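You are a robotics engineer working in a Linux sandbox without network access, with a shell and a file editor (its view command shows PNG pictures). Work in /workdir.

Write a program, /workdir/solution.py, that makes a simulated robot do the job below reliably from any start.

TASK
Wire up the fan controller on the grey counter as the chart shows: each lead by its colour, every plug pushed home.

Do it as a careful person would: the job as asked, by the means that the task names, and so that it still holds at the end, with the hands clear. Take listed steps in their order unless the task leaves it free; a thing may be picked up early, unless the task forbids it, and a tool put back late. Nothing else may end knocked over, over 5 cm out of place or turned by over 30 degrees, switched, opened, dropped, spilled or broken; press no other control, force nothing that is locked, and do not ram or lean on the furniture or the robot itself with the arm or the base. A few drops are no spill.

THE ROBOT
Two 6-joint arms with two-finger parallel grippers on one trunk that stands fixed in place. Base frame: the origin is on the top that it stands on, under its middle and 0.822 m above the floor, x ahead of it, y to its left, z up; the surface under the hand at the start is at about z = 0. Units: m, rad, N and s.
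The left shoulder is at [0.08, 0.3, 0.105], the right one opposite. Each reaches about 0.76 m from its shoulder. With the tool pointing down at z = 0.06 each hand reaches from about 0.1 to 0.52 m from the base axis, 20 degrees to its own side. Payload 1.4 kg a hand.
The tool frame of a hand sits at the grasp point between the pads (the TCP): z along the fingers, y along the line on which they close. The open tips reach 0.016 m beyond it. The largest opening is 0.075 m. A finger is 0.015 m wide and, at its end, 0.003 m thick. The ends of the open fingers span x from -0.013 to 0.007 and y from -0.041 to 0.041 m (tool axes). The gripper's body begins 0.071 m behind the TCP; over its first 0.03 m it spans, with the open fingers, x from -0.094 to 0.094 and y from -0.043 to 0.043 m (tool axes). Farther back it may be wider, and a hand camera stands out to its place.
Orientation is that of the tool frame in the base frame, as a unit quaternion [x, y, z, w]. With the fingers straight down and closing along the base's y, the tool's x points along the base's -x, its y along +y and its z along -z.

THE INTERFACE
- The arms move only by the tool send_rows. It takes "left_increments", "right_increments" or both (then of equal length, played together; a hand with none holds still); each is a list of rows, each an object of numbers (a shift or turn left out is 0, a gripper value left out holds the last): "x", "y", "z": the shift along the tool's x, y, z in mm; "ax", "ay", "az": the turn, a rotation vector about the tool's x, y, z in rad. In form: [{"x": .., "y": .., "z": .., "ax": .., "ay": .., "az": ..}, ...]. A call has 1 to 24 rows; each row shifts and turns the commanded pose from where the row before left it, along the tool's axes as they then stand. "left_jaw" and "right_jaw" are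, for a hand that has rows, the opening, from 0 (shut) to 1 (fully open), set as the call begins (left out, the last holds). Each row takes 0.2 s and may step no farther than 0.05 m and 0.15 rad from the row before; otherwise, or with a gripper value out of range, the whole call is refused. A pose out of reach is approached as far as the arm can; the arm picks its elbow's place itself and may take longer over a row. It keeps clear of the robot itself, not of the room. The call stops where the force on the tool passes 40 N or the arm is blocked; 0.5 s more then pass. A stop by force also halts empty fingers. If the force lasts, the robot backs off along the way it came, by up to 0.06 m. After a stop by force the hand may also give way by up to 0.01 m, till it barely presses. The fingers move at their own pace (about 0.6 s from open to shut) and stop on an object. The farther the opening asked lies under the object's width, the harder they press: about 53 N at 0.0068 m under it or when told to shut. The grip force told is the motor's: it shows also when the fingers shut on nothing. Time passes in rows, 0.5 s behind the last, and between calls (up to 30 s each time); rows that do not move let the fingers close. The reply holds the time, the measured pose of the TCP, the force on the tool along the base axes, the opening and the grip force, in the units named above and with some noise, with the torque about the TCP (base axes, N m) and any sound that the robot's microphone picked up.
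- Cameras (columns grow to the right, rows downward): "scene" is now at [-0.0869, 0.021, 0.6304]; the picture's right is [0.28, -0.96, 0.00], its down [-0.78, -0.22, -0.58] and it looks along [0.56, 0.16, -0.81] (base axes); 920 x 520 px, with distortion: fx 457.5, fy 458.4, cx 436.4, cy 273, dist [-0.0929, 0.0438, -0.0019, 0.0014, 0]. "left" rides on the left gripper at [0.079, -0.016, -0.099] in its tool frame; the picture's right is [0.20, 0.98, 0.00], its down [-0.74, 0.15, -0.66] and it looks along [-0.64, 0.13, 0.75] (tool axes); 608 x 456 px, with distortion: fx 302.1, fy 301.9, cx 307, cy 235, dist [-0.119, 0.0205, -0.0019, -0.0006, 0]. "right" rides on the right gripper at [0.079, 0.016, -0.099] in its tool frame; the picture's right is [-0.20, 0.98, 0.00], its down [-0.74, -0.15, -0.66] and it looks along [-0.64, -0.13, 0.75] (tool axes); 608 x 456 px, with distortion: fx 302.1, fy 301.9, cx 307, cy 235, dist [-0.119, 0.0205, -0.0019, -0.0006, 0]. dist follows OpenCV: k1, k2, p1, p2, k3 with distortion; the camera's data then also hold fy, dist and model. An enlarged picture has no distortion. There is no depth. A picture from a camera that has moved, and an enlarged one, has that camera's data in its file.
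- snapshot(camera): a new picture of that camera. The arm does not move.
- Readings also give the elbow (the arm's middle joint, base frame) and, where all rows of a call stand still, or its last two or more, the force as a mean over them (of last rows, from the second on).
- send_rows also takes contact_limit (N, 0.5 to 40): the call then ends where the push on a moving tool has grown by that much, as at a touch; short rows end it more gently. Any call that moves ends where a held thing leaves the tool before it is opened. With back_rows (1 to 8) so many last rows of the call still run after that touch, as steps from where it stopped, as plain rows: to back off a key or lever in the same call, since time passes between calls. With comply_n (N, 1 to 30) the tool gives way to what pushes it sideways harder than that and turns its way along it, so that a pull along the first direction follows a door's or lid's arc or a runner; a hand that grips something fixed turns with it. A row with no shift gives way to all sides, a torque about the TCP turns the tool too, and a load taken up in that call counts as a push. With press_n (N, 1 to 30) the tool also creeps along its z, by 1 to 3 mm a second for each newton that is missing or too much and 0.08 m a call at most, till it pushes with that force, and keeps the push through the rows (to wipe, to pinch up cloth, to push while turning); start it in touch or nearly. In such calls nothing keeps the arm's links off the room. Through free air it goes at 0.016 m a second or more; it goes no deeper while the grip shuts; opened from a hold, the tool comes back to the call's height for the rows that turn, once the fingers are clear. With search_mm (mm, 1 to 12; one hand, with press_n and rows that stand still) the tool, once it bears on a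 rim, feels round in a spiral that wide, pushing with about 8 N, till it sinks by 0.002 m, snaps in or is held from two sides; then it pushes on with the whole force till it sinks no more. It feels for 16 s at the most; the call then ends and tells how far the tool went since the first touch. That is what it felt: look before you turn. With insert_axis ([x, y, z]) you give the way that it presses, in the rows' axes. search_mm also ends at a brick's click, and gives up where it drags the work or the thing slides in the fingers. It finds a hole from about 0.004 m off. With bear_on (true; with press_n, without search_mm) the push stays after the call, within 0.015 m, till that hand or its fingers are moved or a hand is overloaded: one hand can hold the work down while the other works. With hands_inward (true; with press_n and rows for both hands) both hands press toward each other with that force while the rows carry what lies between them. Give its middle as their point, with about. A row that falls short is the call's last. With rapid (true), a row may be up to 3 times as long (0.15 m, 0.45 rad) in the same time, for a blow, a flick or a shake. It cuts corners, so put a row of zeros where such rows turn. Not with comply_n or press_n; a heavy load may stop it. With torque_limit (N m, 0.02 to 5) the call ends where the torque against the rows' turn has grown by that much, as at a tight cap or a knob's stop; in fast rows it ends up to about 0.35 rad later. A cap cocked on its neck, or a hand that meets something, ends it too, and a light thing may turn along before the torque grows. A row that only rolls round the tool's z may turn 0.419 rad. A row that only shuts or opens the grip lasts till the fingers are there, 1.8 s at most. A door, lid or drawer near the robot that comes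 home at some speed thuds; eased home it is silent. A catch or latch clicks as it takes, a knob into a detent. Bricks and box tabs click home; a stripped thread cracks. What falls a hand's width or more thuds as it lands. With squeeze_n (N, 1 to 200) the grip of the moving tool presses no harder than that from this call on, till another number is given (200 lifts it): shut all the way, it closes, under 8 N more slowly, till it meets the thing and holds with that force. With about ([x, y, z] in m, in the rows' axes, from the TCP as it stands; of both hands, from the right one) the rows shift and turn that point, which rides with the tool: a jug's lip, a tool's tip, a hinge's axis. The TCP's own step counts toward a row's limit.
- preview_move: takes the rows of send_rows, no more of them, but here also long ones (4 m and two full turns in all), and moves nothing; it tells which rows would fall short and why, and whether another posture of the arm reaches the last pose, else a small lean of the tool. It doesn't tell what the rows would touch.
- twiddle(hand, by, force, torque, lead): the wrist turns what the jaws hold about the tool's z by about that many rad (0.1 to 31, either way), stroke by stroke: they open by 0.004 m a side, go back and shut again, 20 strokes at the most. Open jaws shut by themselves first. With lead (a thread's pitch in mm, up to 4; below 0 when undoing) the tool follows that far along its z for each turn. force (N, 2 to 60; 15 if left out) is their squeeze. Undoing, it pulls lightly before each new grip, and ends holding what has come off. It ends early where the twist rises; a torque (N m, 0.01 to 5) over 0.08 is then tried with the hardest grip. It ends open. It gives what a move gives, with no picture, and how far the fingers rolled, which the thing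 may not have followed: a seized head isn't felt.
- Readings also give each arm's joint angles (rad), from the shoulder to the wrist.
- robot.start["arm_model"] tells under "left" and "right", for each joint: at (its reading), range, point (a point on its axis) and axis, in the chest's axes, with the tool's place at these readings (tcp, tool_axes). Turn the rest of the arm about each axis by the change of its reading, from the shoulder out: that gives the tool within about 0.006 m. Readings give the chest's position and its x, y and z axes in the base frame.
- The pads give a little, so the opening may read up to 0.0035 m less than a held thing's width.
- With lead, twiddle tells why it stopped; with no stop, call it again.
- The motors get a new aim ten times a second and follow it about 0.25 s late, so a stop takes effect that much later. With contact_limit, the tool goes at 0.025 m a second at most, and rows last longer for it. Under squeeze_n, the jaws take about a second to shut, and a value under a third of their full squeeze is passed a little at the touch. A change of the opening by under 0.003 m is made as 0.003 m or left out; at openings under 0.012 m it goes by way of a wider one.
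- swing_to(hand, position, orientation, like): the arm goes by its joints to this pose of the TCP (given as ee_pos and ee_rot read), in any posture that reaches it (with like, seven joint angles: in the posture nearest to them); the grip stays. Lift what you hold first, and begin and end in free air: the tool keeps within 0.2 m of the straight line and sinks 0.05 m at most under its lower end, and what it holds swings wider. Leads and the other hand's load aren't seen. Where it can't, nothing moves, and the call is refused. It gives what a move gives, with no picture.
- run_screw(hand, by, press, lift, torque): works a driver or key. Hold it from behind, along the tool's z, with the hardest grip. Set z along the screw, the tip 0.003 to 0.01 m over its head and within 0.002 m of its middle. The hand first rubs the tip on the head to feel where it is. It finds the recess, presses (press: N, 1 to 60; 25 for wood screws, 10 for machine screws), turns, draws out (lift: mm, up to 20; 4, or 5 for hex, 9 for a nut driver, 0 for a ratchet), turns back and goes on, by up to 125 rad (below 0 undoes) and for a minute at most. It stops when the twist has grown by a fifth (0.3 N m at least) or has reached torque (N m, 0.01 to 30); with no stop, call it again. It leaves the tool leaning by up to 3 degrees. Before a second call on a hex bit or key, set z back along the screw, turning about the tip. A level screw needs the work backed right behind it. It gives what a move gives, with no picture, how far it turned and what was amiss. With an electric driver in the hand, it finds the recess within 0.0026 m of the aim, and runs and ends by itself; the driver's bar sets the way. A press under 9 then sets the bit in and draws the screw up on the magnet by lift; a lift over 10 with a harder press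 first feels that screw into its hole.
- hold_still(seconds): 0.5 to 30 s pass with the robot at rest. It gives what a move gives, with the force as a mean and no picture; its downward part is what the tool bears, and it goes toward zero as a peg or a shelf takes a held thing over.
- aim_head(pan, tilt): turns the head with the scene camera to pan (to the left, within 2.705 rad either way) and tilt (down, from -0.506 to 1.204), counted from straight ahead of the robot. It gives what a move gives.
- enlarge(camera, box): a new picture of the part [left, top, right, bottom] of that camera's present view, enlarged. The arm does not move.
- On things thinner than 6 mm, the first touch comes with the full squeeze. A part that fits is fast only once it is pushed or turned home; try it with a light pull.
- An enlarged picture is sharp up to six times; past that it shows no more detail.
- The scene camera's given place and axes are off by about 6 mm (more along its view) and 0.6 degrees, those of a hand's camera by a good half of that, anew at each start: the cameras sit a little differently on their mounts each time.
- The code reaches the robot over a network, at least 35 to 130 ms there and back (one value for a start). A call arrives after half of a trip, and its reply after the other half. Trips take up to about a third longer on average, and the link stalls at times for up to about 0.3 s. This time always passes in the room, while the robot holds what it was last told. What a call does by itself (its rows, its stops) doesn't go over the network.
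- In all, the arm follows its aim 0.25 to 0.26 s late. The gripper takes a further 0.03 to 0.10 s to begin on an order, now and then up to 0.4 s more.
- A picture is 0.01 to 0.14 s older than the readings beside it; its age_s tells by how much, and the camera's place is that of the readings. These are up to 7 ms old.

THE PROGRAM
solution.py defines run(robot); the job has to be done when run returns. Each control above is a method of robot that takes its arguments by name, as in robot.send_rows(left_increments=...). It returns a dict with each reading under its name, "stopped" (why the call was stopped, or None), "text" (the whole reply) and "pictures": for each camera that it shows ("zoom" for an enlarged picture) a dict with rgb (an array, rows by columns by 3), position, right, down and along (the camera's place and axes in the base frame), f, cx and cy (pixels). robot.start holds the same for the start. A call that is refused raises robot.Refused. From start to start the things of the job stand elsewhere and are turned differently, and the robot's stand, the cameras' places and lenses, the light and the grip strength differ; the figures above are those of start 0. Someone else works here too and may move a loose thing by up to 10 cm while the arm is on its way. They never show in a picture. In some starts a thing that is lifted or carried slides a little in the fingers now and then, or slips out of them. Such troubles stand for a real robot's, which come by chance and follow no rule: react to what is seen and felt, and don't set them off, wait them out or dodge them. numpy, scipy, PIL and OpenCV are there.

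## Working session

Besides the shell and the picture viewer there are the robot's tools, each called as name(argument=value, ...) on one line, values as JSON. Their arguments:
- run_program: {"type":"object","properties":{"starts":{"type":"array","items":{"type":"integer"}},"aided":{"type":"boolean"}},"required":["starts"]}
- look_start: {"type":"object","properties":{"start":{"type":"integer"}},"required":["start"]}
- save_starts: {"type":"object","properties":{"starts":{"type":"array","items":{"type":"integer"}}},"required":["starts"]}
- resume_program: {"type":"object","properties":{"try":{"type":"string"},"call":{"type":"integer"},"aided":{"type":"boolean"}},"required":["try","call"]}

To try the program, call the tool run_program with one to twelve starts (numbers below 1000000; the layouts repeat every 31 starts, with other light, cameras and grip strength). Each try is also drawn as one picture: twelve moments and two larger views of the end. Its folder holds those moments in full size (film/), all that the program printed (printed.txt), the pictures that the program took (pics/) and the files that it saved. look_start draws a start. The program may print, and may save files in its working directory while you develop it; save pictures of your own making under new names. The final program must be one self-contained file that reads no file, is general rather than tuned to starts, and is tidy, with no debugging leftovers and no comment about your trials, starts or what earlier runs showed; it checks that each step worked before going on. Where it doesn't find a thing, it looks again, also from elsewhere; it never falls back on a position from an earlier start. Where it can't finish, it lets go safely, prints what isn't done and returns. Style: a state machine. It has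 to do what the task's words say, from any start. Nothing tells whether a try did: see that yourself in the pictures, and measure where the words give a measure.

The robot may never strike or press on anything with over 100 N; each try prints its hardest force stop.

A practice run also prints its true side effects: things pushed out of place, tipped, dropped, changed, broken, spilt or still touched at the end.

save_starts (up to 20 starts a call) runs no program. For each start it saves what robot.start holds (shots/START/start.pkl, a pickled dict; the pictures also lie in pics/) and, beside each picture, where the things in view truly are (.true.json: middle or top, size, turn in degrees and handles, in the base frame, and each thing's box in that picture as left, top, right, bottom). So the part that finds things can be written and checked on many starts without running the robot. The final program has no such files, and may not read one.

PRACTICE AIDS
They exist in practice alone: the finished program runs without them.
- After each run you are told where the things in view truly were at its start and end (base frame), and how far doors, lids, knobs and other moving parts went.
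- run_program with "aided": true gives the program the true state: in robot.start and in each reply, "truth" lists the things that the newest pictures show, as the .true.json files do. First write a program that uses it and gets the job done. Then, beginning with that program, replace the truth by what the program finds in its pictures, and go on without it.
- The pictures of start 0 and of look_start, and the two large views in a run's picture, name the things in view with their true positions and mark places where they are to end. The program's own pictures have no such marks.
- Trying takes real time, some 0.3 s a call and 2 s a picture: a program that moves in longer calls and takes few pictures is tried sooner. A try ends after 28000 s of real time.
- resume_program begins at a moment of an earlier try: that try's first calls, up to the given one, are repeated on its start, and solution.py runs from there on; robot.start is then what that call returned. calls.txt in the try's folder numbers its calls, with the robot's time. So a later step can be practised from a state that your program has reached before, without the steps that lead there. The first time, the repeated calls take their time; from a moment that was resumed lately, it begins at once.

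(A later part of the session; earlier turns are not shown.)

```bash
cd /workdir && cat dev/parts/20_vision.py
```

```text
# --------------------------------------------------------------------------- pictures

class View:
    """A picture with its pinhole camera."""

    def __init__(self, rgb, origin, axes, focal, centre):
        self.rgb, self.origin, self.axes = rgb, np.array(origin, float), np.array(axes, float)
        self.focal, self.centre = float(focal), np.array(centre, float)

    @classmethod
    def of(cls, picture):
        return cls(np.asarray(picture["rgb"], np.float32), picture["position"],
                   [picture["right"], picture["down"], picture["along"]],
                   picture["f"], (picture["cx"], picture["cy"]))

    def project(self, points):
        local = (np.asarray(points, float) - self.origin) @ self.axes.T
        return self.centre + self.focal * local[..., :2] / np.maximum(local[..., 2:], 1e-3)

    def ray(self, pixels):
        flat = (np.asarray(pixels, float) - self.centre) / self.focal
        return unit(flat @ self.axes[:2] + self.axes[2])

    def at_height(self, pixels, height):
        ray = self.ray(pixels)
        return self.origin + ray * (height - self.origin[2]) / np.minimum(ray[..., 2:], -1e-3)

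    def scale(self, point):
        """Pixels to a metre at this point."""
        return self.focal / max((point - self.origin) @ self.axes[2], 0.02)

    def shows(self, points, border=0):
        pixels = self.project(points)
        return np.all((pixels > border) & (pixels < np.array(self.rgb.shape[1::-1]) - border), axis=-1)

    def colour_map(self, colour, grey):
        """How much each pixel looks like that lead (0 to 1); grey is the counter's colour in this camera."""
        rgb = np.minimum(cv2.GaussianBlur(self.rgb, (0, 0), 0.7) / grey, 255 / grey.max()).astype(np.float32)
        hue, saturation, value = cv2.split(cv2.cvtColor(rgb, cv2.COLOR_RGB2HSV))
        if colour == "white":
            return ramp(rgb.mean(axis=2), 1.14, 1.36) * ramp(saturation, 0.30, 0.20)
        low, high = HUES[colour]
        hue = (hue + 60) % 360 - 60
        return (ramp(hue, low - 3, low + 2) * ramp(hue, high + 3, high - 2)
                * ramp(saturation * np.maximum(value, 1), 0.2, 0.4) * ramp(value, 0.2, 0.4))

    def edge_map(self, floor=0.035):
        """Edge tensors (xx, xy, yy) that reach 1 on any clear edge, faint or strong."""
        image = cv2.GaussianBlur(np.sqrt(self.rgb + 10), (0, 0), 1.2)
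        dx, dy = (cv2.Sobel(image, cv2.CV_32F, i, 1 - i, scale=0.125) for i in (1, 0))
        tensor = np.dstack([(a * b).mean(axis=2) for a, b in ((dx, dx), (dx, dy), (dy, dy))])
        strongest = cv2.dilate(tensor[..., 0] + tensor[..., 2], np.ones((7, 7), np.uint8))
        return tensor / (strongest + floor ** 2)[..., None]


def stitch(views):
    """One view from several enlargements of the same camera."""
    focal = views[0].focal
    low = np.min([-view.centre / view.focal for view in views], axis=0)
    high = np.max([(np.array(view.rgb.shape[1::-1]) - view.centre) / view.focal for view in views], axis=0)
    width, height = ((high - low) * focal).astype(int)
    rgb = np.zeros((height, width, 3), np.float32)
    for view in views:
        scale = focal / view.focal
        placing = np.column_stack([scale * np.eye(2), -low * focal - scale * view.centre])
        cv2.warpAffine(view.rgb, placing, (width, height), rgb, borderMode=cv2.BORDER_TRANSPARENT)
    return View(rgb, views[0].origin, views[0].axes, focal, -low * focal)


def sample(image, pixels):
    flat = pixels.reshape(len(pixels), -1, 2).astype(np.float32)
    return cv2.remap(image, flat, None, cv2.INTER_LINEAR).reshape(pixels.shape[:-1] + image.shape[2:])


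def widen(edges, sigma):
    """An edge map whose edges are felt from farther off."""
    return cv2.GaussianBlur(edges, (0, 0), sigma) * np.hypot(1, sigma / 1.2) if sigma else edges


def edge_support(edges, starts, ends, count):
    """Mean edge strength along image segments, counting only edges that run along them."""
    steps = (np.arange(count)[:, None] + 0.5) / count
    tensor = sample(edges, starts[..., None, :] + (ends - starts)[..., None, :] * steps).mean(axis=-2)
    dx, dy = np.moveaxis(unit(ends - starts), -1, 0)
    return tensor[..., 0] * dy * dy - 2 * tensor[..., 1] * dx * dy + tensor[..., 2] * dx * dx


def climb(score, start, spread, rounds=10, count=160):
    """Cross-entropy search for the parameters with the highest score."""
    random = np.random.default_rng(1)
    best = mean = np.array(start, float)
    spread = np.array(spread, float)
    shape, top = np.eye(len(mean)), -np.inf
    for _ in range(rounds):
        steps = random.standard_normal((count, len(mean))) @ np.linalg.cholesky(shape).T
        trials = np.vstack([best, mean, mean + steps * spread])
        scores = score(trials)
        order = np.argsort(-scores)[:count // 7]
        best, top = trials[order[0]], scores[order[0]]
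        offsets = (trials[order] - mean) / spread
        shape = 0.25 * shape + 0.75 * offsets.T @ offsets / len(order) + 1e-10 * np.eye(len(mean))
        mean = trials[order].mean(axis=0)
    return best, top


# --------------------------------------------------------------------------- plugs in pictures

def facing_frame(view, centres, axes):
    """Unit vectors across a plug: one sideways in the picture, one toward the camera."""
    side = unit(np.cross(axes, view.origin - centres))
    return side, np.cross(side, axes)


def outline_score(view, mask, centres, axes, gap):
    """How well plug bodies (axes point to the pin) fill a colour map, with gap metres of play."""
    side, toward = facing_frame(view, centres, axes)
    slant = np.sum(axes * unit(view.origin - centres), axis=1)[:, None]
    stretch = 1 / np.sqrt(np.maximum(1 - slant ** 2, 0.15))
    along, cap = np.linspace(-1, 1, 6) * (BODY / 2 - 0.002), np.array([-0.7, 0, 0.7])

    def colour(lengthwise, across, depth=0.0):
        lengthwise, across, depth = (np.broadcast_to(part, np.broadcast(lengthwise, across, depth, slant).shape)
                                     for part in (lengthwise, across, depth))
        points = (centres[:, None] + lengthwise[..., None] * axes[:, None]
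                  + across[..., None] * side[:, None] + depth[..., None] * toward[:, None])
        return sample(mask, view.project(points)).mean(axis=1)

    def end(sign, shift):
        bulge = -sign * np.sign(slant) * np.sqrt(1 - cap ** 2) * RADIUS
        return sign * (BODY / 2 + shift * stretch), cap * RADIUS, bulge

    flanks = [colour(along, sign * (RADIUS - gap)) - colour(along, sign * (RADIUS + gap)) for sign in (1, -1)]
    front = colour(*end(1, -gap)) - colour(*end(1, gap))
    shoulders = colour(*end(-1, -gap)) - sum(colour(-BODY / 2 - (gap + 0.002) * stretch, sign * (RADIUS + 0.0003))
                                             for sign in (1, -1)) / 2
    tail = colour(-BODY / 2 - np.array([0.004, 0.008, 0.012, 0.016]), 0.0)
    nose = colour(BODY / 2 + RADIUS * abs(slant) * stretch + np.array([0.004, 0.008]), 0.0)
    return (1.5 * sum(flanks) + 1.5 * front + shoulders + 1.5 * tail + colour(along, 0.0) - 0.7 * nose) / 8


def find_plugs(view, mask, resting_place, depth_doubt=0.002):
    """All plug-shaped parts of a colour map, best first, as (score, centre, axis).

    resting_place(pixel) tells where a plug seen at that pixel would lie.
    """
    thickness = cv2.distanceTransform((mask > 0.4).astype(np.uint8), cv2.DIST_L2, 5)
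    smooth = cv2.GaussianBlur(thickness, (0, 0), 1.5)
    rows, columns = np.nonzero((smooth >= cv2.dilate(smooth, np.ones((5, 5), np.uint8))) & (thickness > 2))
    seeds = []
    for index in np.argsort(-thickness[rows, columns]):
        place = resting_place(np.array([columns[index], rows[index]]))
        if place is None or not 0.0031 < thickness[rows[index], columns[index]] / view.scale(place) < 0.011:
            continue
        if len(seeds) < 40 and all(norm(place - other) > 0.009 for other in seeds):
            seeds.append(place)
    heading, rise, shift = (grid.ravel() for grid in np.meshgrid(
        np.radians(np.arange(0, 360, 10)), [0, -0.6, -1.1], np.linspace(-0.009, 0.009, 7)))
    found = []
    for seed in seeds:
        axes = direction(heading, rise)
        centres = seed + shift[:, None] * axes
        scores = outline_score(view, mask, centres, axes, 0.002) + 0.05 * rise
        best = scores.argmax()
        if scores[best] < 0.45:
            continue
        basis = np.vstack([view.axes[:2], unit(seed - view.origin)])

        def score(trials, gap):
            return (outline_score(view, mask, centres[best] + trials[:, :3] @ basis, direction(*trials[:, 3:].T), gap)
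                    - 0.01 * (trials[:, 2] / depth_doubt) ** 2 - 0.08 * abs(trials[:, 4]))

        pose = [0, 0, 0, heading[best], rise[best]]
        pose, _ = climb(lambda t: score(t, 0.0014), pose, [0.002, 0.002, depth_doubt, 0.12, 0.2], 6, 100)
        value = score(pose[None], 0.0018)[0]
        pose, _ = climb(lambda t: score(t, 0.0007), pose, [0.0007, 0.0007, depth_doubt / 2, 0.04, 0.1], 6, 100)
        found.append((value, centres[best] + pose[:3] @ basis, direction(*pose[3:])))
    found.sort(key=lambda plug: -plug[0])
    distinct = []
    for plug in found:
        if all(norm(view.project(plug[1]) - view.project(other[1])) > 0.0095 * view.scale(plug[1])
               for other in distinct):
            distinct.append(plug)
    return distinct


def fit_hand_camera(views):
    """Where a hand camera truly sits (tool frame), from the edges of the open fingers; also the fit's score."""
    edges = sum(view.edge_map() for view in views) / len(views)
    lines = np.concatenate([FINGER_EDGES, FINGER_EDGES * [1, -1, 1]])

    def score(shifts, edges):
        ends = views[0].project(lines - shifts[:, None, None, :])
        return edge_support(edges, ends[:, :, 0], ends[:, :, 1], 12).mean(axis=1)

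    grid = lattice(*[np.linspace(-0.012, 0.012, 21)] * 3)
    fits = [climb(lambda shifts: score(shifts, edges), shift, [0.0007] * 3, 6, 80)
            for shift in grid[np.argsort(-score(grid, widen(edges, 3)))[:8]]]
    shift, value = max(fits, key=lambda fit: fit[1])
    return views[0].origin + shift, value


def held_pose(trials):
    """Front face centre and axis (tool frame) of a plug in the fingers, from reach, offset, side, angle and slew."""
    reach, offset, side, angle, slew = trials.T[:5]
    axes = unit(np.stack([np.sin(angle), slew, np.cos(angle)], axis=-1))
    across = np.stack([np.cos(angle), 0 * angle, -np.sin(angle)], axis=-1)
    return PINCH + reach[:, None] * axes + offset[:, None] * across + side[:, None] * [0, 1, 0], axes


def held_lines(view, trials, colour):
    """The picture's segments of a held plug's edges: sides, ridges, front, back and pin."""
    fronts, axes = held_pose(trials)
    side, toward = facing_frame(view, fronts, axes)
    turns = (trials[:, 5:6] + np.arange(7) * np.pi / 3)[..., None]
    corners = fronts[:, None] + CORNER_RADIUS * (np.cos(turns) * side[:, None] + np.sin(turns) * toward[:, None])
    front, middle, back = (view.project(corners - length * axes[:, None]) for length in (0, 0.4 * BODY, BODY))
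    length, radius = PIN_LENGTH[colour], PIN_RADIUS[colour]
    pin = [view.project(fronts[:, None] + along * axes[:, None] + radius * side[:, None] * [[1], [-1]])
           for along in (0.4 * length, length - 0.0012)]
    return [(front[:, [0, 3]], middle[:, [0, 3]]), (front[:, 1:3], back[:, 1:3]), (front[:, :3], front[:, 1:4]),
            (back[:, :3], back[:, 1:4]), tuple(pin)]


def fit_held_plug(view, mask, colour, angle, last=None):
    """Pose parameters of the plug in the fingers (view in the tool frame), and the fit's score."""
    edges = view.edge_map()
    wide = widen(edges, 3)
    usual, doubt = np.array([0.015, 0, 0, angle, 0]), np.array([0.02, 0.004, 0.0012, 0.6, 0.04])

    def outline(trials, gap):
        fronts, axes = held_pose(trials)
        side, toward = facing_frame(view, fronts, axes)
        slant = np.sign(np.sum(axes * (view.origin - fronts), axis=1))[:, None]
        along, across = np.array([0.002, 0.005, 0.008, 0.002, 0.005, 0.008]), np.repeat([1, -1], 3)
        cap = np.array([-0.8, -0.55, 0.55, 0.8])

        def tint(lengthwise, sideways, depth):
            return sample(mask, view.project(fronts[:, None] + lengthwise[:, None] * axes[:, None]
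                                             + sideways[:, None] * side[:, None]
                                             + depth[..., None] * toward[:, None])).mean(axis=1)

        bulge = -slant * np.sqrt(1 - cap ** 2) * RADIUS
        return (tint(-along, across * (RADIUS - gap), 0 * along) - tint(-along, across * (RADIUS + gap), 0 * along)
                + tint(0 * cap - gap, cap * RADIUS, bulge) - tint(0 * cap + gap, cap * RADIUS, bulge)) / 2

    def prior(trials):
        return 0.02 * (((trials[:, :5] - usual) / doubt) ** 2).sum(axis=1)

    def score(trials, edges):
        lines = held_lines(view, trials, colour)
        support = [edge_support(edges, *ends, 10) for ends in lines]
        lengths = norm(np.subtract(*lines[2]), axis=-1)
        return ((2 * support[0].mean(axis=1) + 1.5 * support[1].mean(axis=1)
                 + 2.5 * (support[2] * lengths).sum(axis=1) / lengths.sum(axis=1)
                 + 0.7 * support[3].mean(axis=1) + 0.8 * support[4].mean(axis=1)) / 7.5
                + 0.4 * outline(trials, 0.0012) - prior(trials) - np.maximum(abs(trials[:, 5]) - 0.6, 0))

    def refine(pose):
        pose, _ = climb(lambda t: score(t, wide), pose, [0.0015, 0.002, 0.0006, 0.15, 0.03, 0.15], 10, 170)
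        return climb(lambda t: score(t, edges), pose, [0.0006, 0.0008, 0.0002, 0.04, 0.01, 0.04], 11, 170)

    fits = [] if last is None else [refine([*last[:3], angle, *last[4:]])]
    if not fits or fits[0][1] < 0.9:
        grid = lattice(np.arange(0.002, 0.034, 0.001), [0], np.linspace(-0.002, 0.002, 5),
                       angle + np.linspace(-0.5, 0.5, 11), np.linspace(-0.08, 0.08, 3))
        rough = grid[np.argmax(outline(grid, 0.002) + outline(grid, 0.001) - 2 * prior(grid))]
        fits += [refine([*rough, roll]) for roll in (-0.35, 0, 0.35)]
    return max(fits, key=lambda fit: fit[1])


# --------------------------------------------------------------------------- sockets in pictures

def ring_points(centres, leans, radius, count=48):
    turns = np.linspace(0, 2 * np.pi, count, endpoint=False)
    flat = np.stack([np.cos(turns), np.sin(turns)], axis=-1) * radius
    return centres[:, None] + np.concatenate([np.broadcast_to(flat, (len(centres), count, 2)),
                                              -(leans @ flat.T)[..., None]], axis=-1)


def fit_ring(view, guess, up, reach, hidden):
    """Centre and upward normal of the socket's ring near guess, and the share of its rim that was seen.

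    hidden marks the pixels that the held plug and the fingers cover.
    """
    edges = view.edge_map(0.02) * ~hidden[..., None]
    blue = np.log(cv2.GaussianBlur(view.rgb[..., 2], (0, 0), 1.5) + 20)
    sight = unit(guess - view.origin)
    basis = np.vstack([view.axes[:2], sight])

    def score(trials, edges, gap):
        centres, leans = guess + trials[:, :3] @ basis, trials[:, 3:]
        rim, inner, outer = (view.project(ring_points(centres, leans, RING_RADIUS + shift)) for shift in (0, -gap, gap))
        tangent = unit(np.roll(rim, -1, axis=1) - np.roll(rim, 1, axis=1))
        brighter = ramp(sample(blue, inner) - sample(blue, outer), 0, 0.05)
        return (edge_support(edges, rim - tangent, rim + tangent, 1) * (0.3 + 0.7 * brighter)).mean(axis=1)

    span = np.arange(-reach, reach, 0.0007)
    grid = lattice(span, span, np.linspace(-0.012, 0.012, 3) if reach > 0.01 else [0], *(up[:2, None] / up[2]))
    wide = widen(edges, 0.0006 * view.scale(guess))
    scores = np.concatenate([score(part, wide, 0.0015) for part in np.array_split(grid, 1 + len(grid) // 8000)])
    fits = []
    for _ in range(3):
        pose = grid[scores.argmax()]
        scores[norm(grid[:, :2] - pose[:2], axis=1) < 0.004] = -1
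        pose, _ = climb(lambda t: score(t, wide, 0.0012), pose, [0.0005, 0.0005, 0.006, 0.06, 0.06], 6, 120)
        fits.append(climb(lambda t: score(t, edges, 0.0008), pose, [0.0002, 0.0002, 0.002, 0.02, 0.02], 10, 120))
        if fits[-1][1] > 0.6:
            break
    pose, value = max(fits, key=lambda fit: fit[1])
    return guess + pose[:3] @ basis, unit(np.array([*pose[3:], 1])), value


def fit_panel(view):
    """Place of the controller's middle socket, the turn of the panel and the fit's score, from the scene picture."""
    step = 0.001
    xs, ys = np.arange(0.15, 0.72, step), np.arange(-0.45, 0.70, step)
    plane = np.stack(np.broadcast_arrays(xs[:, None], ys, TOP), axis=-1)
    top_view = sample(view.rgb.min(axis=2), view.project(plane))
    radius = np.hypot(*np.mgrid[-13:14, -13:14]) * step
    ring = (ramp(radius, RING_RADIUS + 0.0007, RING_RADIUS - 0.0007) * ramp(radius, 0.001, 0.004)).astype(np.float32)
    likeness = np.maximum(np.pad(cv2.matchTemplate(top_view, ring, cv2.TM_CCOEFF_NORMED), 13), 0) ** 2
    layout = np.array(list(SOCKETS.values()))

    def score(trials, image):
        cos, sin = trials[:, 3:] * np.cos(trials[:, 2:3]), trials[:, 3:] * np.sin(trials[:, 2:3])
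        x = trials[:, :1] + cos * layout[:, 0] - sin * layout[:, 1]
        y = trials[:, 1:2] + sin * layout[:, 0] + cos * layout[:, 1]
        return sample(image, np.stack([y - ys[0], x - xs[0]], axis=-1) / step).mean(axis=1)

    grid = lattice(np.arange(0.18, 0.48, 0.004), np.arange(-0.05, 0.40, 0.004), np.linspace(-0.2, 0.2, 21), [1])
    wide = cv2.GaussianBlur(cv2.dilate(likeness, np.ones((5, 5), np.uint8)), (0, 0), 2)
    scores = np.concatenate([score(part, wide) for part in np.array_split(grid, 10)])
    pose, _ = climb(lambda trials: score(trials, wide), grid[scores.argmax()], [0.002, 0.002, 0.01, 0.01], 6)
    pose, value = climb(lambda trials: score(trials, likeness), pose, [0.001, 0.001, 0.004, 0.004], 8)
    return pose[:2], pose[2], value
```

```bash
cd /workdir && cat dev/parts/30_arm.py dev/parts/40_world.py
```

```text
# --------------------------------------------------------------------------- the arms

def enlarge(robot, camera, box):
    reply = robot.enlarge(camera=camera, box=[int(round(edge)) for edge in box])
    return View.of(reply["pictures"]["zoom"])


class Arm:
    """One arm: its readings, the pose that it was last told, and its hand camera."""

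    def __init__(self, robot, hand):
        self.robot, self.hand = robot, hand
        self.heard = ""
        self.read(robot.start)
        self.told = self.place, self.axes
        picture = robot.start["pictures"][hand]
        lens = View.of(picture)
        self.lens = View(lens.rgb, (lens.origin - self.place) @ self.axes, lens.axes @ self.axes, lens.focal, lens.centre)
        self.grey = None
        self.offsets = []  # places as the scene camera gave them, and how far off this hand found them
        self.parked = False

    def read(self, reply):
        hand, side = self.hand, SIDE[self.hand]
        self.place = np.array(reply[hand + "_ee_pos"], float)
        self.axes = Rotation.from_quat(reply[hand + "_ee_rot"]).as_matrix()
        self.force = np.array(reply[hand + "_wrist_force"], float)
        self.opening = reply[hand + "_gripper_width"]
        angles = reply[hand + "_joint angles"]
        self.joints = np.array([-side * angles[0], angles[1], angles[3], angles[4],
                                -side * (angles[5] - np.pi / 2), -side * angles[6]])
        self.stopped = reply.get("stopped")
        self.heard += "".join(line for line in reply.get("text", "").splitlines() if line.startswith("heard"))

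    @property
    def posture(self):
        """The joint angles that the arm was last told."""
        joints = inverse(self.hand, *self.told, -0.5)
        return self.joints if joints is None else joints

    def swing(self, joints):
        """Goes to a posture by the joints."""
        side = SIDE[self.hand]
        place, axes = forward(self.hand, joints)
        like = [-side * joints[0], joints[1], 0, joints[2], joints[3], np.pi / 2 - side * joints[4], -side * joints[5]]
        self.parked = False
        self.read(self.robot.swing_to(hand=self.hand, position=place.tolist(), like=[float(angle) for angle in like],
                                      orientation=Rotation.from_matrix(axes).as_quat().tolist()))
        self.told = (self.place, self.axes) if self.stopped else (place, axes)

    def play(self, poses, opening=None, **options):
        """Sends tool poses as rows; False if the arm was stopped on the way."""
        if opening is not None:
            options[self.hand + "_jaw"] = opening / FULL_OPENING
        self.parked = False
        for first in range(0, len(poses), 24):
            path = [self.told] + poses[first:first + 24]
            rows = [dict(zip(("x", "y", "z", "ax", "ay", "az"), map(float, [
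                *(end[0] - start[0]) @ start[1] * 1000, *Rotation.from_matrix(start[1].T @ end[1]).as_rotvec()])))
                    for start, end in zip(path, path[1:])]
            reply = self.robot.send_rows(**{self.hand + "_increments": rows}, **options)
            self.read(reply)
            self.told = path[-1]
            if self.stopped:
                named = re.search(r"stopped in row (\d+)", reply["text"])
                row = max(int(named[1]), 1) if named else len(rows)
                (start, _), (end, axes) = path[row - 1:row + 1]
                line = unit(end - start)
                self.told = end + line * (line @ (self.place - end)), axes
                return False
        return True

    def press(self, poses, point, force, **options):
        """Leads the tool through poses while a point of it (tool frame) bears on something with this force."""
        postures = [self.posture]
        place, axes = forward(self.hand, self.joints)
        for goal, goal_axes in poses:
            joints = inverse(self.hand, place + goal - self.place, goal_axes @ self.axes.T @ axes, -0.1)
            if joints is None:
                raise Setback("the place is out of reach")
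            postures.append(joints + force @ jacobian(self.hand, joints, point) / JOINT_STIFFNESS)
        return self.follow(postures, step=0.005, rest=2, **options)

    def shift(self, offset, turn=np.eye(3), step=0.02, rest=0, **options):
        """Shifts and turns the told pose along a straight line (base axes)."""
        (place, axes), vector = self.told, Rotation.from_matrix(turn).as_rotvec()
        count = int(max(1, np.ceil(norm(offset) / step), np.ceil(norm(vector) / 0.1)))
        poses = [(place + np.asarray(offset) * part, Rotation.from_rotvec(vector * part).as_matrix() @ axes)
                 for part in np.arange(1, count + 1) / count]
        return self.play(poses + poses[-1:] * rest, **options)

    def go(self, place, axes, **options):
        """Brings the measured pose to this one."""
        return self.shift(place - self.place, axes @ self.axes.T, **options)

    def grip(self, opening, **options):
        self.shift(np.zeros(3), rest=4, opening=opening, **options)

    def touch(self, depth, limit=3.0):
        """Sinks until the hand meets something; False if it met nothing."""
        return not self.shift(-depth * UP, step=0.003, contact_limit=limit)

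    def follow(self, postures, step=0.03, rest=0, **options):
        """Goes through postures along straight lines of the joints."""
        poses = []
        for start, end in zip(postures, postures[1:]):
            for count in range(1, 200):
                leg = [forward(self.hand, start + (end - start) * part / count) for part in range(count + 1)]
                if all(norm(a[0] - b[0]) < step and np.trace(a[1].T @ b[1]) > 1 + 2 * np.cos(0.12)
                       for a, b in zip(leg, leg[1:])):
                    break
            poses += leg[1:]
        return self.play(poses + poses[-1:] * rest, **options)

    def own_place(self, place):
        """Where this arm's readings will put a place that the scene camera gave."""
        weights = [1 / (0.05 ** 2 + norm(place - seen) ** 2) for seen, _ in self.offsets]
        return place + sum(weight * offset for weight, (_, offset) in zip(weights, self.offsets)) / (5 + sum(weights))

    def holds_plug(self):
        return 0.0075 < self.opening < 0.0135

    def look(self, point, width):
        """An enlargement round a point (tool frame), that many of the camera's pixels wide; a view in the tool frame."""
        size = np.array(self.lens.rgb.shape[1::-1], float)
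        half = size * min(width / size[0], 1) / 2
        middle = np.clip(self.lens.project(point), half, size - half)
        view = enlarge(self.robot, self.hand, [*(middle - half), *(middle + half)])
        return View(view.rgb, self.lens.origin, self.lens.axes, view.focal, view.centre)

    def in_base(self, view):
        return View(view.rgb, self.place + self.axes @ view.origin, view.axes @ self.axes.T, view.focal, view.centre)

    def look_at(self, point, width):
        return self.in_base(self.look((point - self.place) @ self.axes, width))

    def calibrate(self):
        """Finds the hand camera's true place and the counter's colour in it, over three backgrounds."""
        side, views, greys = SIDE[self.hand], [], []
        for x, y in ((0.30, 0.28), (0.27, 0.26), (0.24, 0.24), (0.27, 0.20), (0.30, 0.16)):
            place, axes = np.array([x, y * side, 0.13]), tool_axes(-side * 1.9, 0.15)
            self.follow([self.joints, inverse(self.hand, place, axes)], opening=FULL_OPENING)
            views.append(self.look(PINCH, 270))
            greys.append(np.median(views[-1].rgb[:150].reshape(-1, 3), axis=0))
            if len(views) >= 2:
                origin, score = fit_hand_camera(views)
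                if score > 0.55:
                    self.lens.origin = origin
                    break
        self.grey = np.median(greys, axis=0)


# --------------------------------------------------------------------------- the counter

@dataclass
class Plug:
    """A loose plug: the middle of its body and the direction of its pin."""
    centre: np.ndarray
    axis: np.ndarray
    score: float = 1.0

    @property
    def heading(self):
        return bearing(self.axis)

    def grasp(self, tilt, flipped=False):
        """The tool pose that takes it with the pin toward the camera's side, or away from it if flipped."""
        axes = tool_axes(self.heading + np.pi * flipped, tilt)
        pinch = self.centre - self.axis * (0 if flipped else REACH - BODY / 2)
        return pinch - axes @ PINCH, axes


class Counter:
    """What the scene camera knows: the devices, the seated plugs and the loose leads."""

    def __init__(self, robot):
        self.robot = robot
        self.origin = self.axes = self.view = self.grey = self.lens = None
        self.fixed_colours, self.maps, self.seated = {}, {}, {}

    def to_base(self, points):
        return self.origin + np.asarray(points, float) @ self.axes.T

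    def to_panel(self, points):
        return (np.asarray(points, float) - self.origin) @ self.axes

    def socket(self, name):
        return self.to_base([*SOCKETS[name], TOP])

    def aim(self, pan, tilt):
        self.robot.aim_head(pan=pan, tilt=tilt)
        self.lens = View.of(self.robot.snapshot(camera="scene")["pictures"]["scene"])

    def photograph(self):
        """Takes the working area in four enlargements."""
        corners = self.lens.project([[0.05, 0.62, 0], [0.6, 0.62, TOP], [0.6, -0.36, TOP], [0.05, -0.25, 0]])
        low, high = np.maximum(corners.min(axis=0), 0), np.minimum(corners.max(axis=0), self.lens.rgb.shape[1::-1])
        size = (high - low) * 0.51
        self.view = stitch([enlarge(self.robot, "scene", [*corner, *(corner + size)])
                            for corner in product(*zip(low, high - size))])
        bare = lattice(np.linspace(0.1, 0.45, 40), np.linspace(-0.2, 0.2, 40), [0])
        self.grey = np.median(sample(self.view.rgb, self.view.project(bare[:, None]))[:, 0], axis=0)
        self.maps = {}

    def find_devices(self):
        self.photograph()
        place, turn, score = fit_panel(self.view)
        if score < 0.45:
            return False
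        self.origin, self.axes = np.array([*place, 0]), about(2, turn)
        devices = self.cover(np.vstack([CASES, TABS, BACKDROP]), 0.004)
        self.fixed_colours = {
            colour: cv2.dilate((devices & (self.view.colour_map(colour, self.grey) > 0.3)).astype(np.uint8),
                               np.ones((3, 3), np.uint8)) > 0 for colour in PIN_LENGTH}
        return True

    def cover(self, blocks, margin):
        """The pixels of the scene picture that show these blocks."""
        image = np.zeros(self.view.rgb.shape[:2], np.uint8)
        for x0, x1, y0, y1, top in blocks:
            corners = list(product((x0 - margin, x1 + margin), (y0 - margin, y1 + margin), (0, top + margin)))
            cv2.fillConvexPoly(image, cv2.convexHull(self.view.project(self.to_base(corners)).astype(np.int32)), 1)
        return image > 0

    def colour_map(self, colour):
        if colour not in self.maps:
            self.maps[colour] = self.view.colour_map(colour, self.grey) * ~self.fixed_colours[colour]
        return self.maps[colour]

    def support_height(self, point):
        x, y, _ = self.to_panel(point)
        return max([0.0] + [top for x0, x1, y0, y1, top in CASES if x0 < x < x1 and y0 < y < y1])

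    def resting_place(self, pixel):
        """Where the sight line through a pixel first comes within a plug's radius of the counter or a case."""
        points = np.array([self.view.at_height(pixel, height) for height in np.linspace(TOP + 0.006, 0.006, 21)])
        meets = block_distance(self.to_panel(points), CASES) < 0.0062
        point = points[meets.argmax() if meets.any() else -1]
        on_counter = 0 < point[0] < self.origin[0] + 0.27 and -0.45 < point[1] < 0.68
        return point if on_counter and block_distance(point, ROBOT_FEET) > 0 else None

    def loose_plugs(self, colour):
        found = find_plugs(self.view, self.colour_map(colour), self.resting_place)
        standing = [self.view.project(self.socket(name) + BODY / 2 * UP)
                    for name, seated in self.seated.items() if seated == colour]
        return [Plug(centre, axis, score) for score, centre, axis in found
                if all(norm(self.view.project(centre) - pixel) > 0.012 * self.view.scale(centre) for pixel in standing)]

    def clutter(self, colours):
        """A function that gives the distance of points on the counter from the nearest of these leads."""
        xs, ys = np.arange(-0.05, 0.65, 0.002), np.arange(-0.5, 0.75, 0.002)
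        pixels = self.view.project(np.stack(np.broadcast_arrays(xs[:, None], ys, 0.003), axis=-1))
        leads = sample(np.max([self.colour_map(colour) for colour in colours], axis=0), pixels) > 0.6
        distance = cv2.distanceTransform((~leads).astype(np.uint8), cv2.DIST_L2, 3) * 0.002
        return lambda points: sample(distance, (np.atleast_2d(points)[:, None, 1::-1] - [ys[0], xs[0]]) / 0.002)[:, 0]

    def clearance(self, place, axes, opening=PICK_OPENING, apart_from=None):
        """The hand's distance from the devices, the seated plugs and the robot's own feet."""
        centres, radii = hand_balls(place, axes, opening)
        standing = [(x - 0.006, x + 0.006, y - 0.006, y + 0.006, TOP + 0.045)
                    for x, y in (SOCKETS[name] for name in self.seated if name != apart_from)]
        distance = np.minimum(block_distance(self.to_panel(centres), np.vstack([CASES, BACKDROP, *standing])),
                              block_distance(centres, ROBOT_FEET))
        return (distance - radii).min()

    def arch_distance(self, place, axes):
        """The hand's distance from the arches that the finished leads make."""
        part = np.linspace(0, np.pi, 30)[:, None]
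        arches = [self.socket(start) + (self.socket(end) - self.socket(start)) * (1 - np.cos(part)) / 2
                  + (0.04 + 0.15 * np.sin(part)) * UP for _, start, end in WIRING if {start, end} <= set(self.seated)]
        centres, radii = hand_balls(place, axes, PICK_OPENING)
        return min(((norm(arch[:, None] - centres, axis=-1) - radii).min() for arch in arches), default=1.0)

    def route(self, hand, postures, opening):
        """A way through postures at the lowest height that clears everything."""
        def room(joints):
            place, axes = forward(hand, joints)
            centres, radii = hand_balls(place, axes, opening)
            return min(self.clearance(place, axes, opening), (centres[:, 2] - radii).min() - 0.03)

        level = [start + (end - start) * part for start, end in zip(postures, postures[1:])
                 for part in np.linspace(0, 1, 7)]
        for height in (0.08, 0.11, 0.14, 0.17, 0.21):
            way = [at_height(hand, joints, height) for joints in level]
            if all(room(joints) > 0.03 for joints in way[1:-1]):
                break
        return [postures[0], *way, postures[-1]]
```

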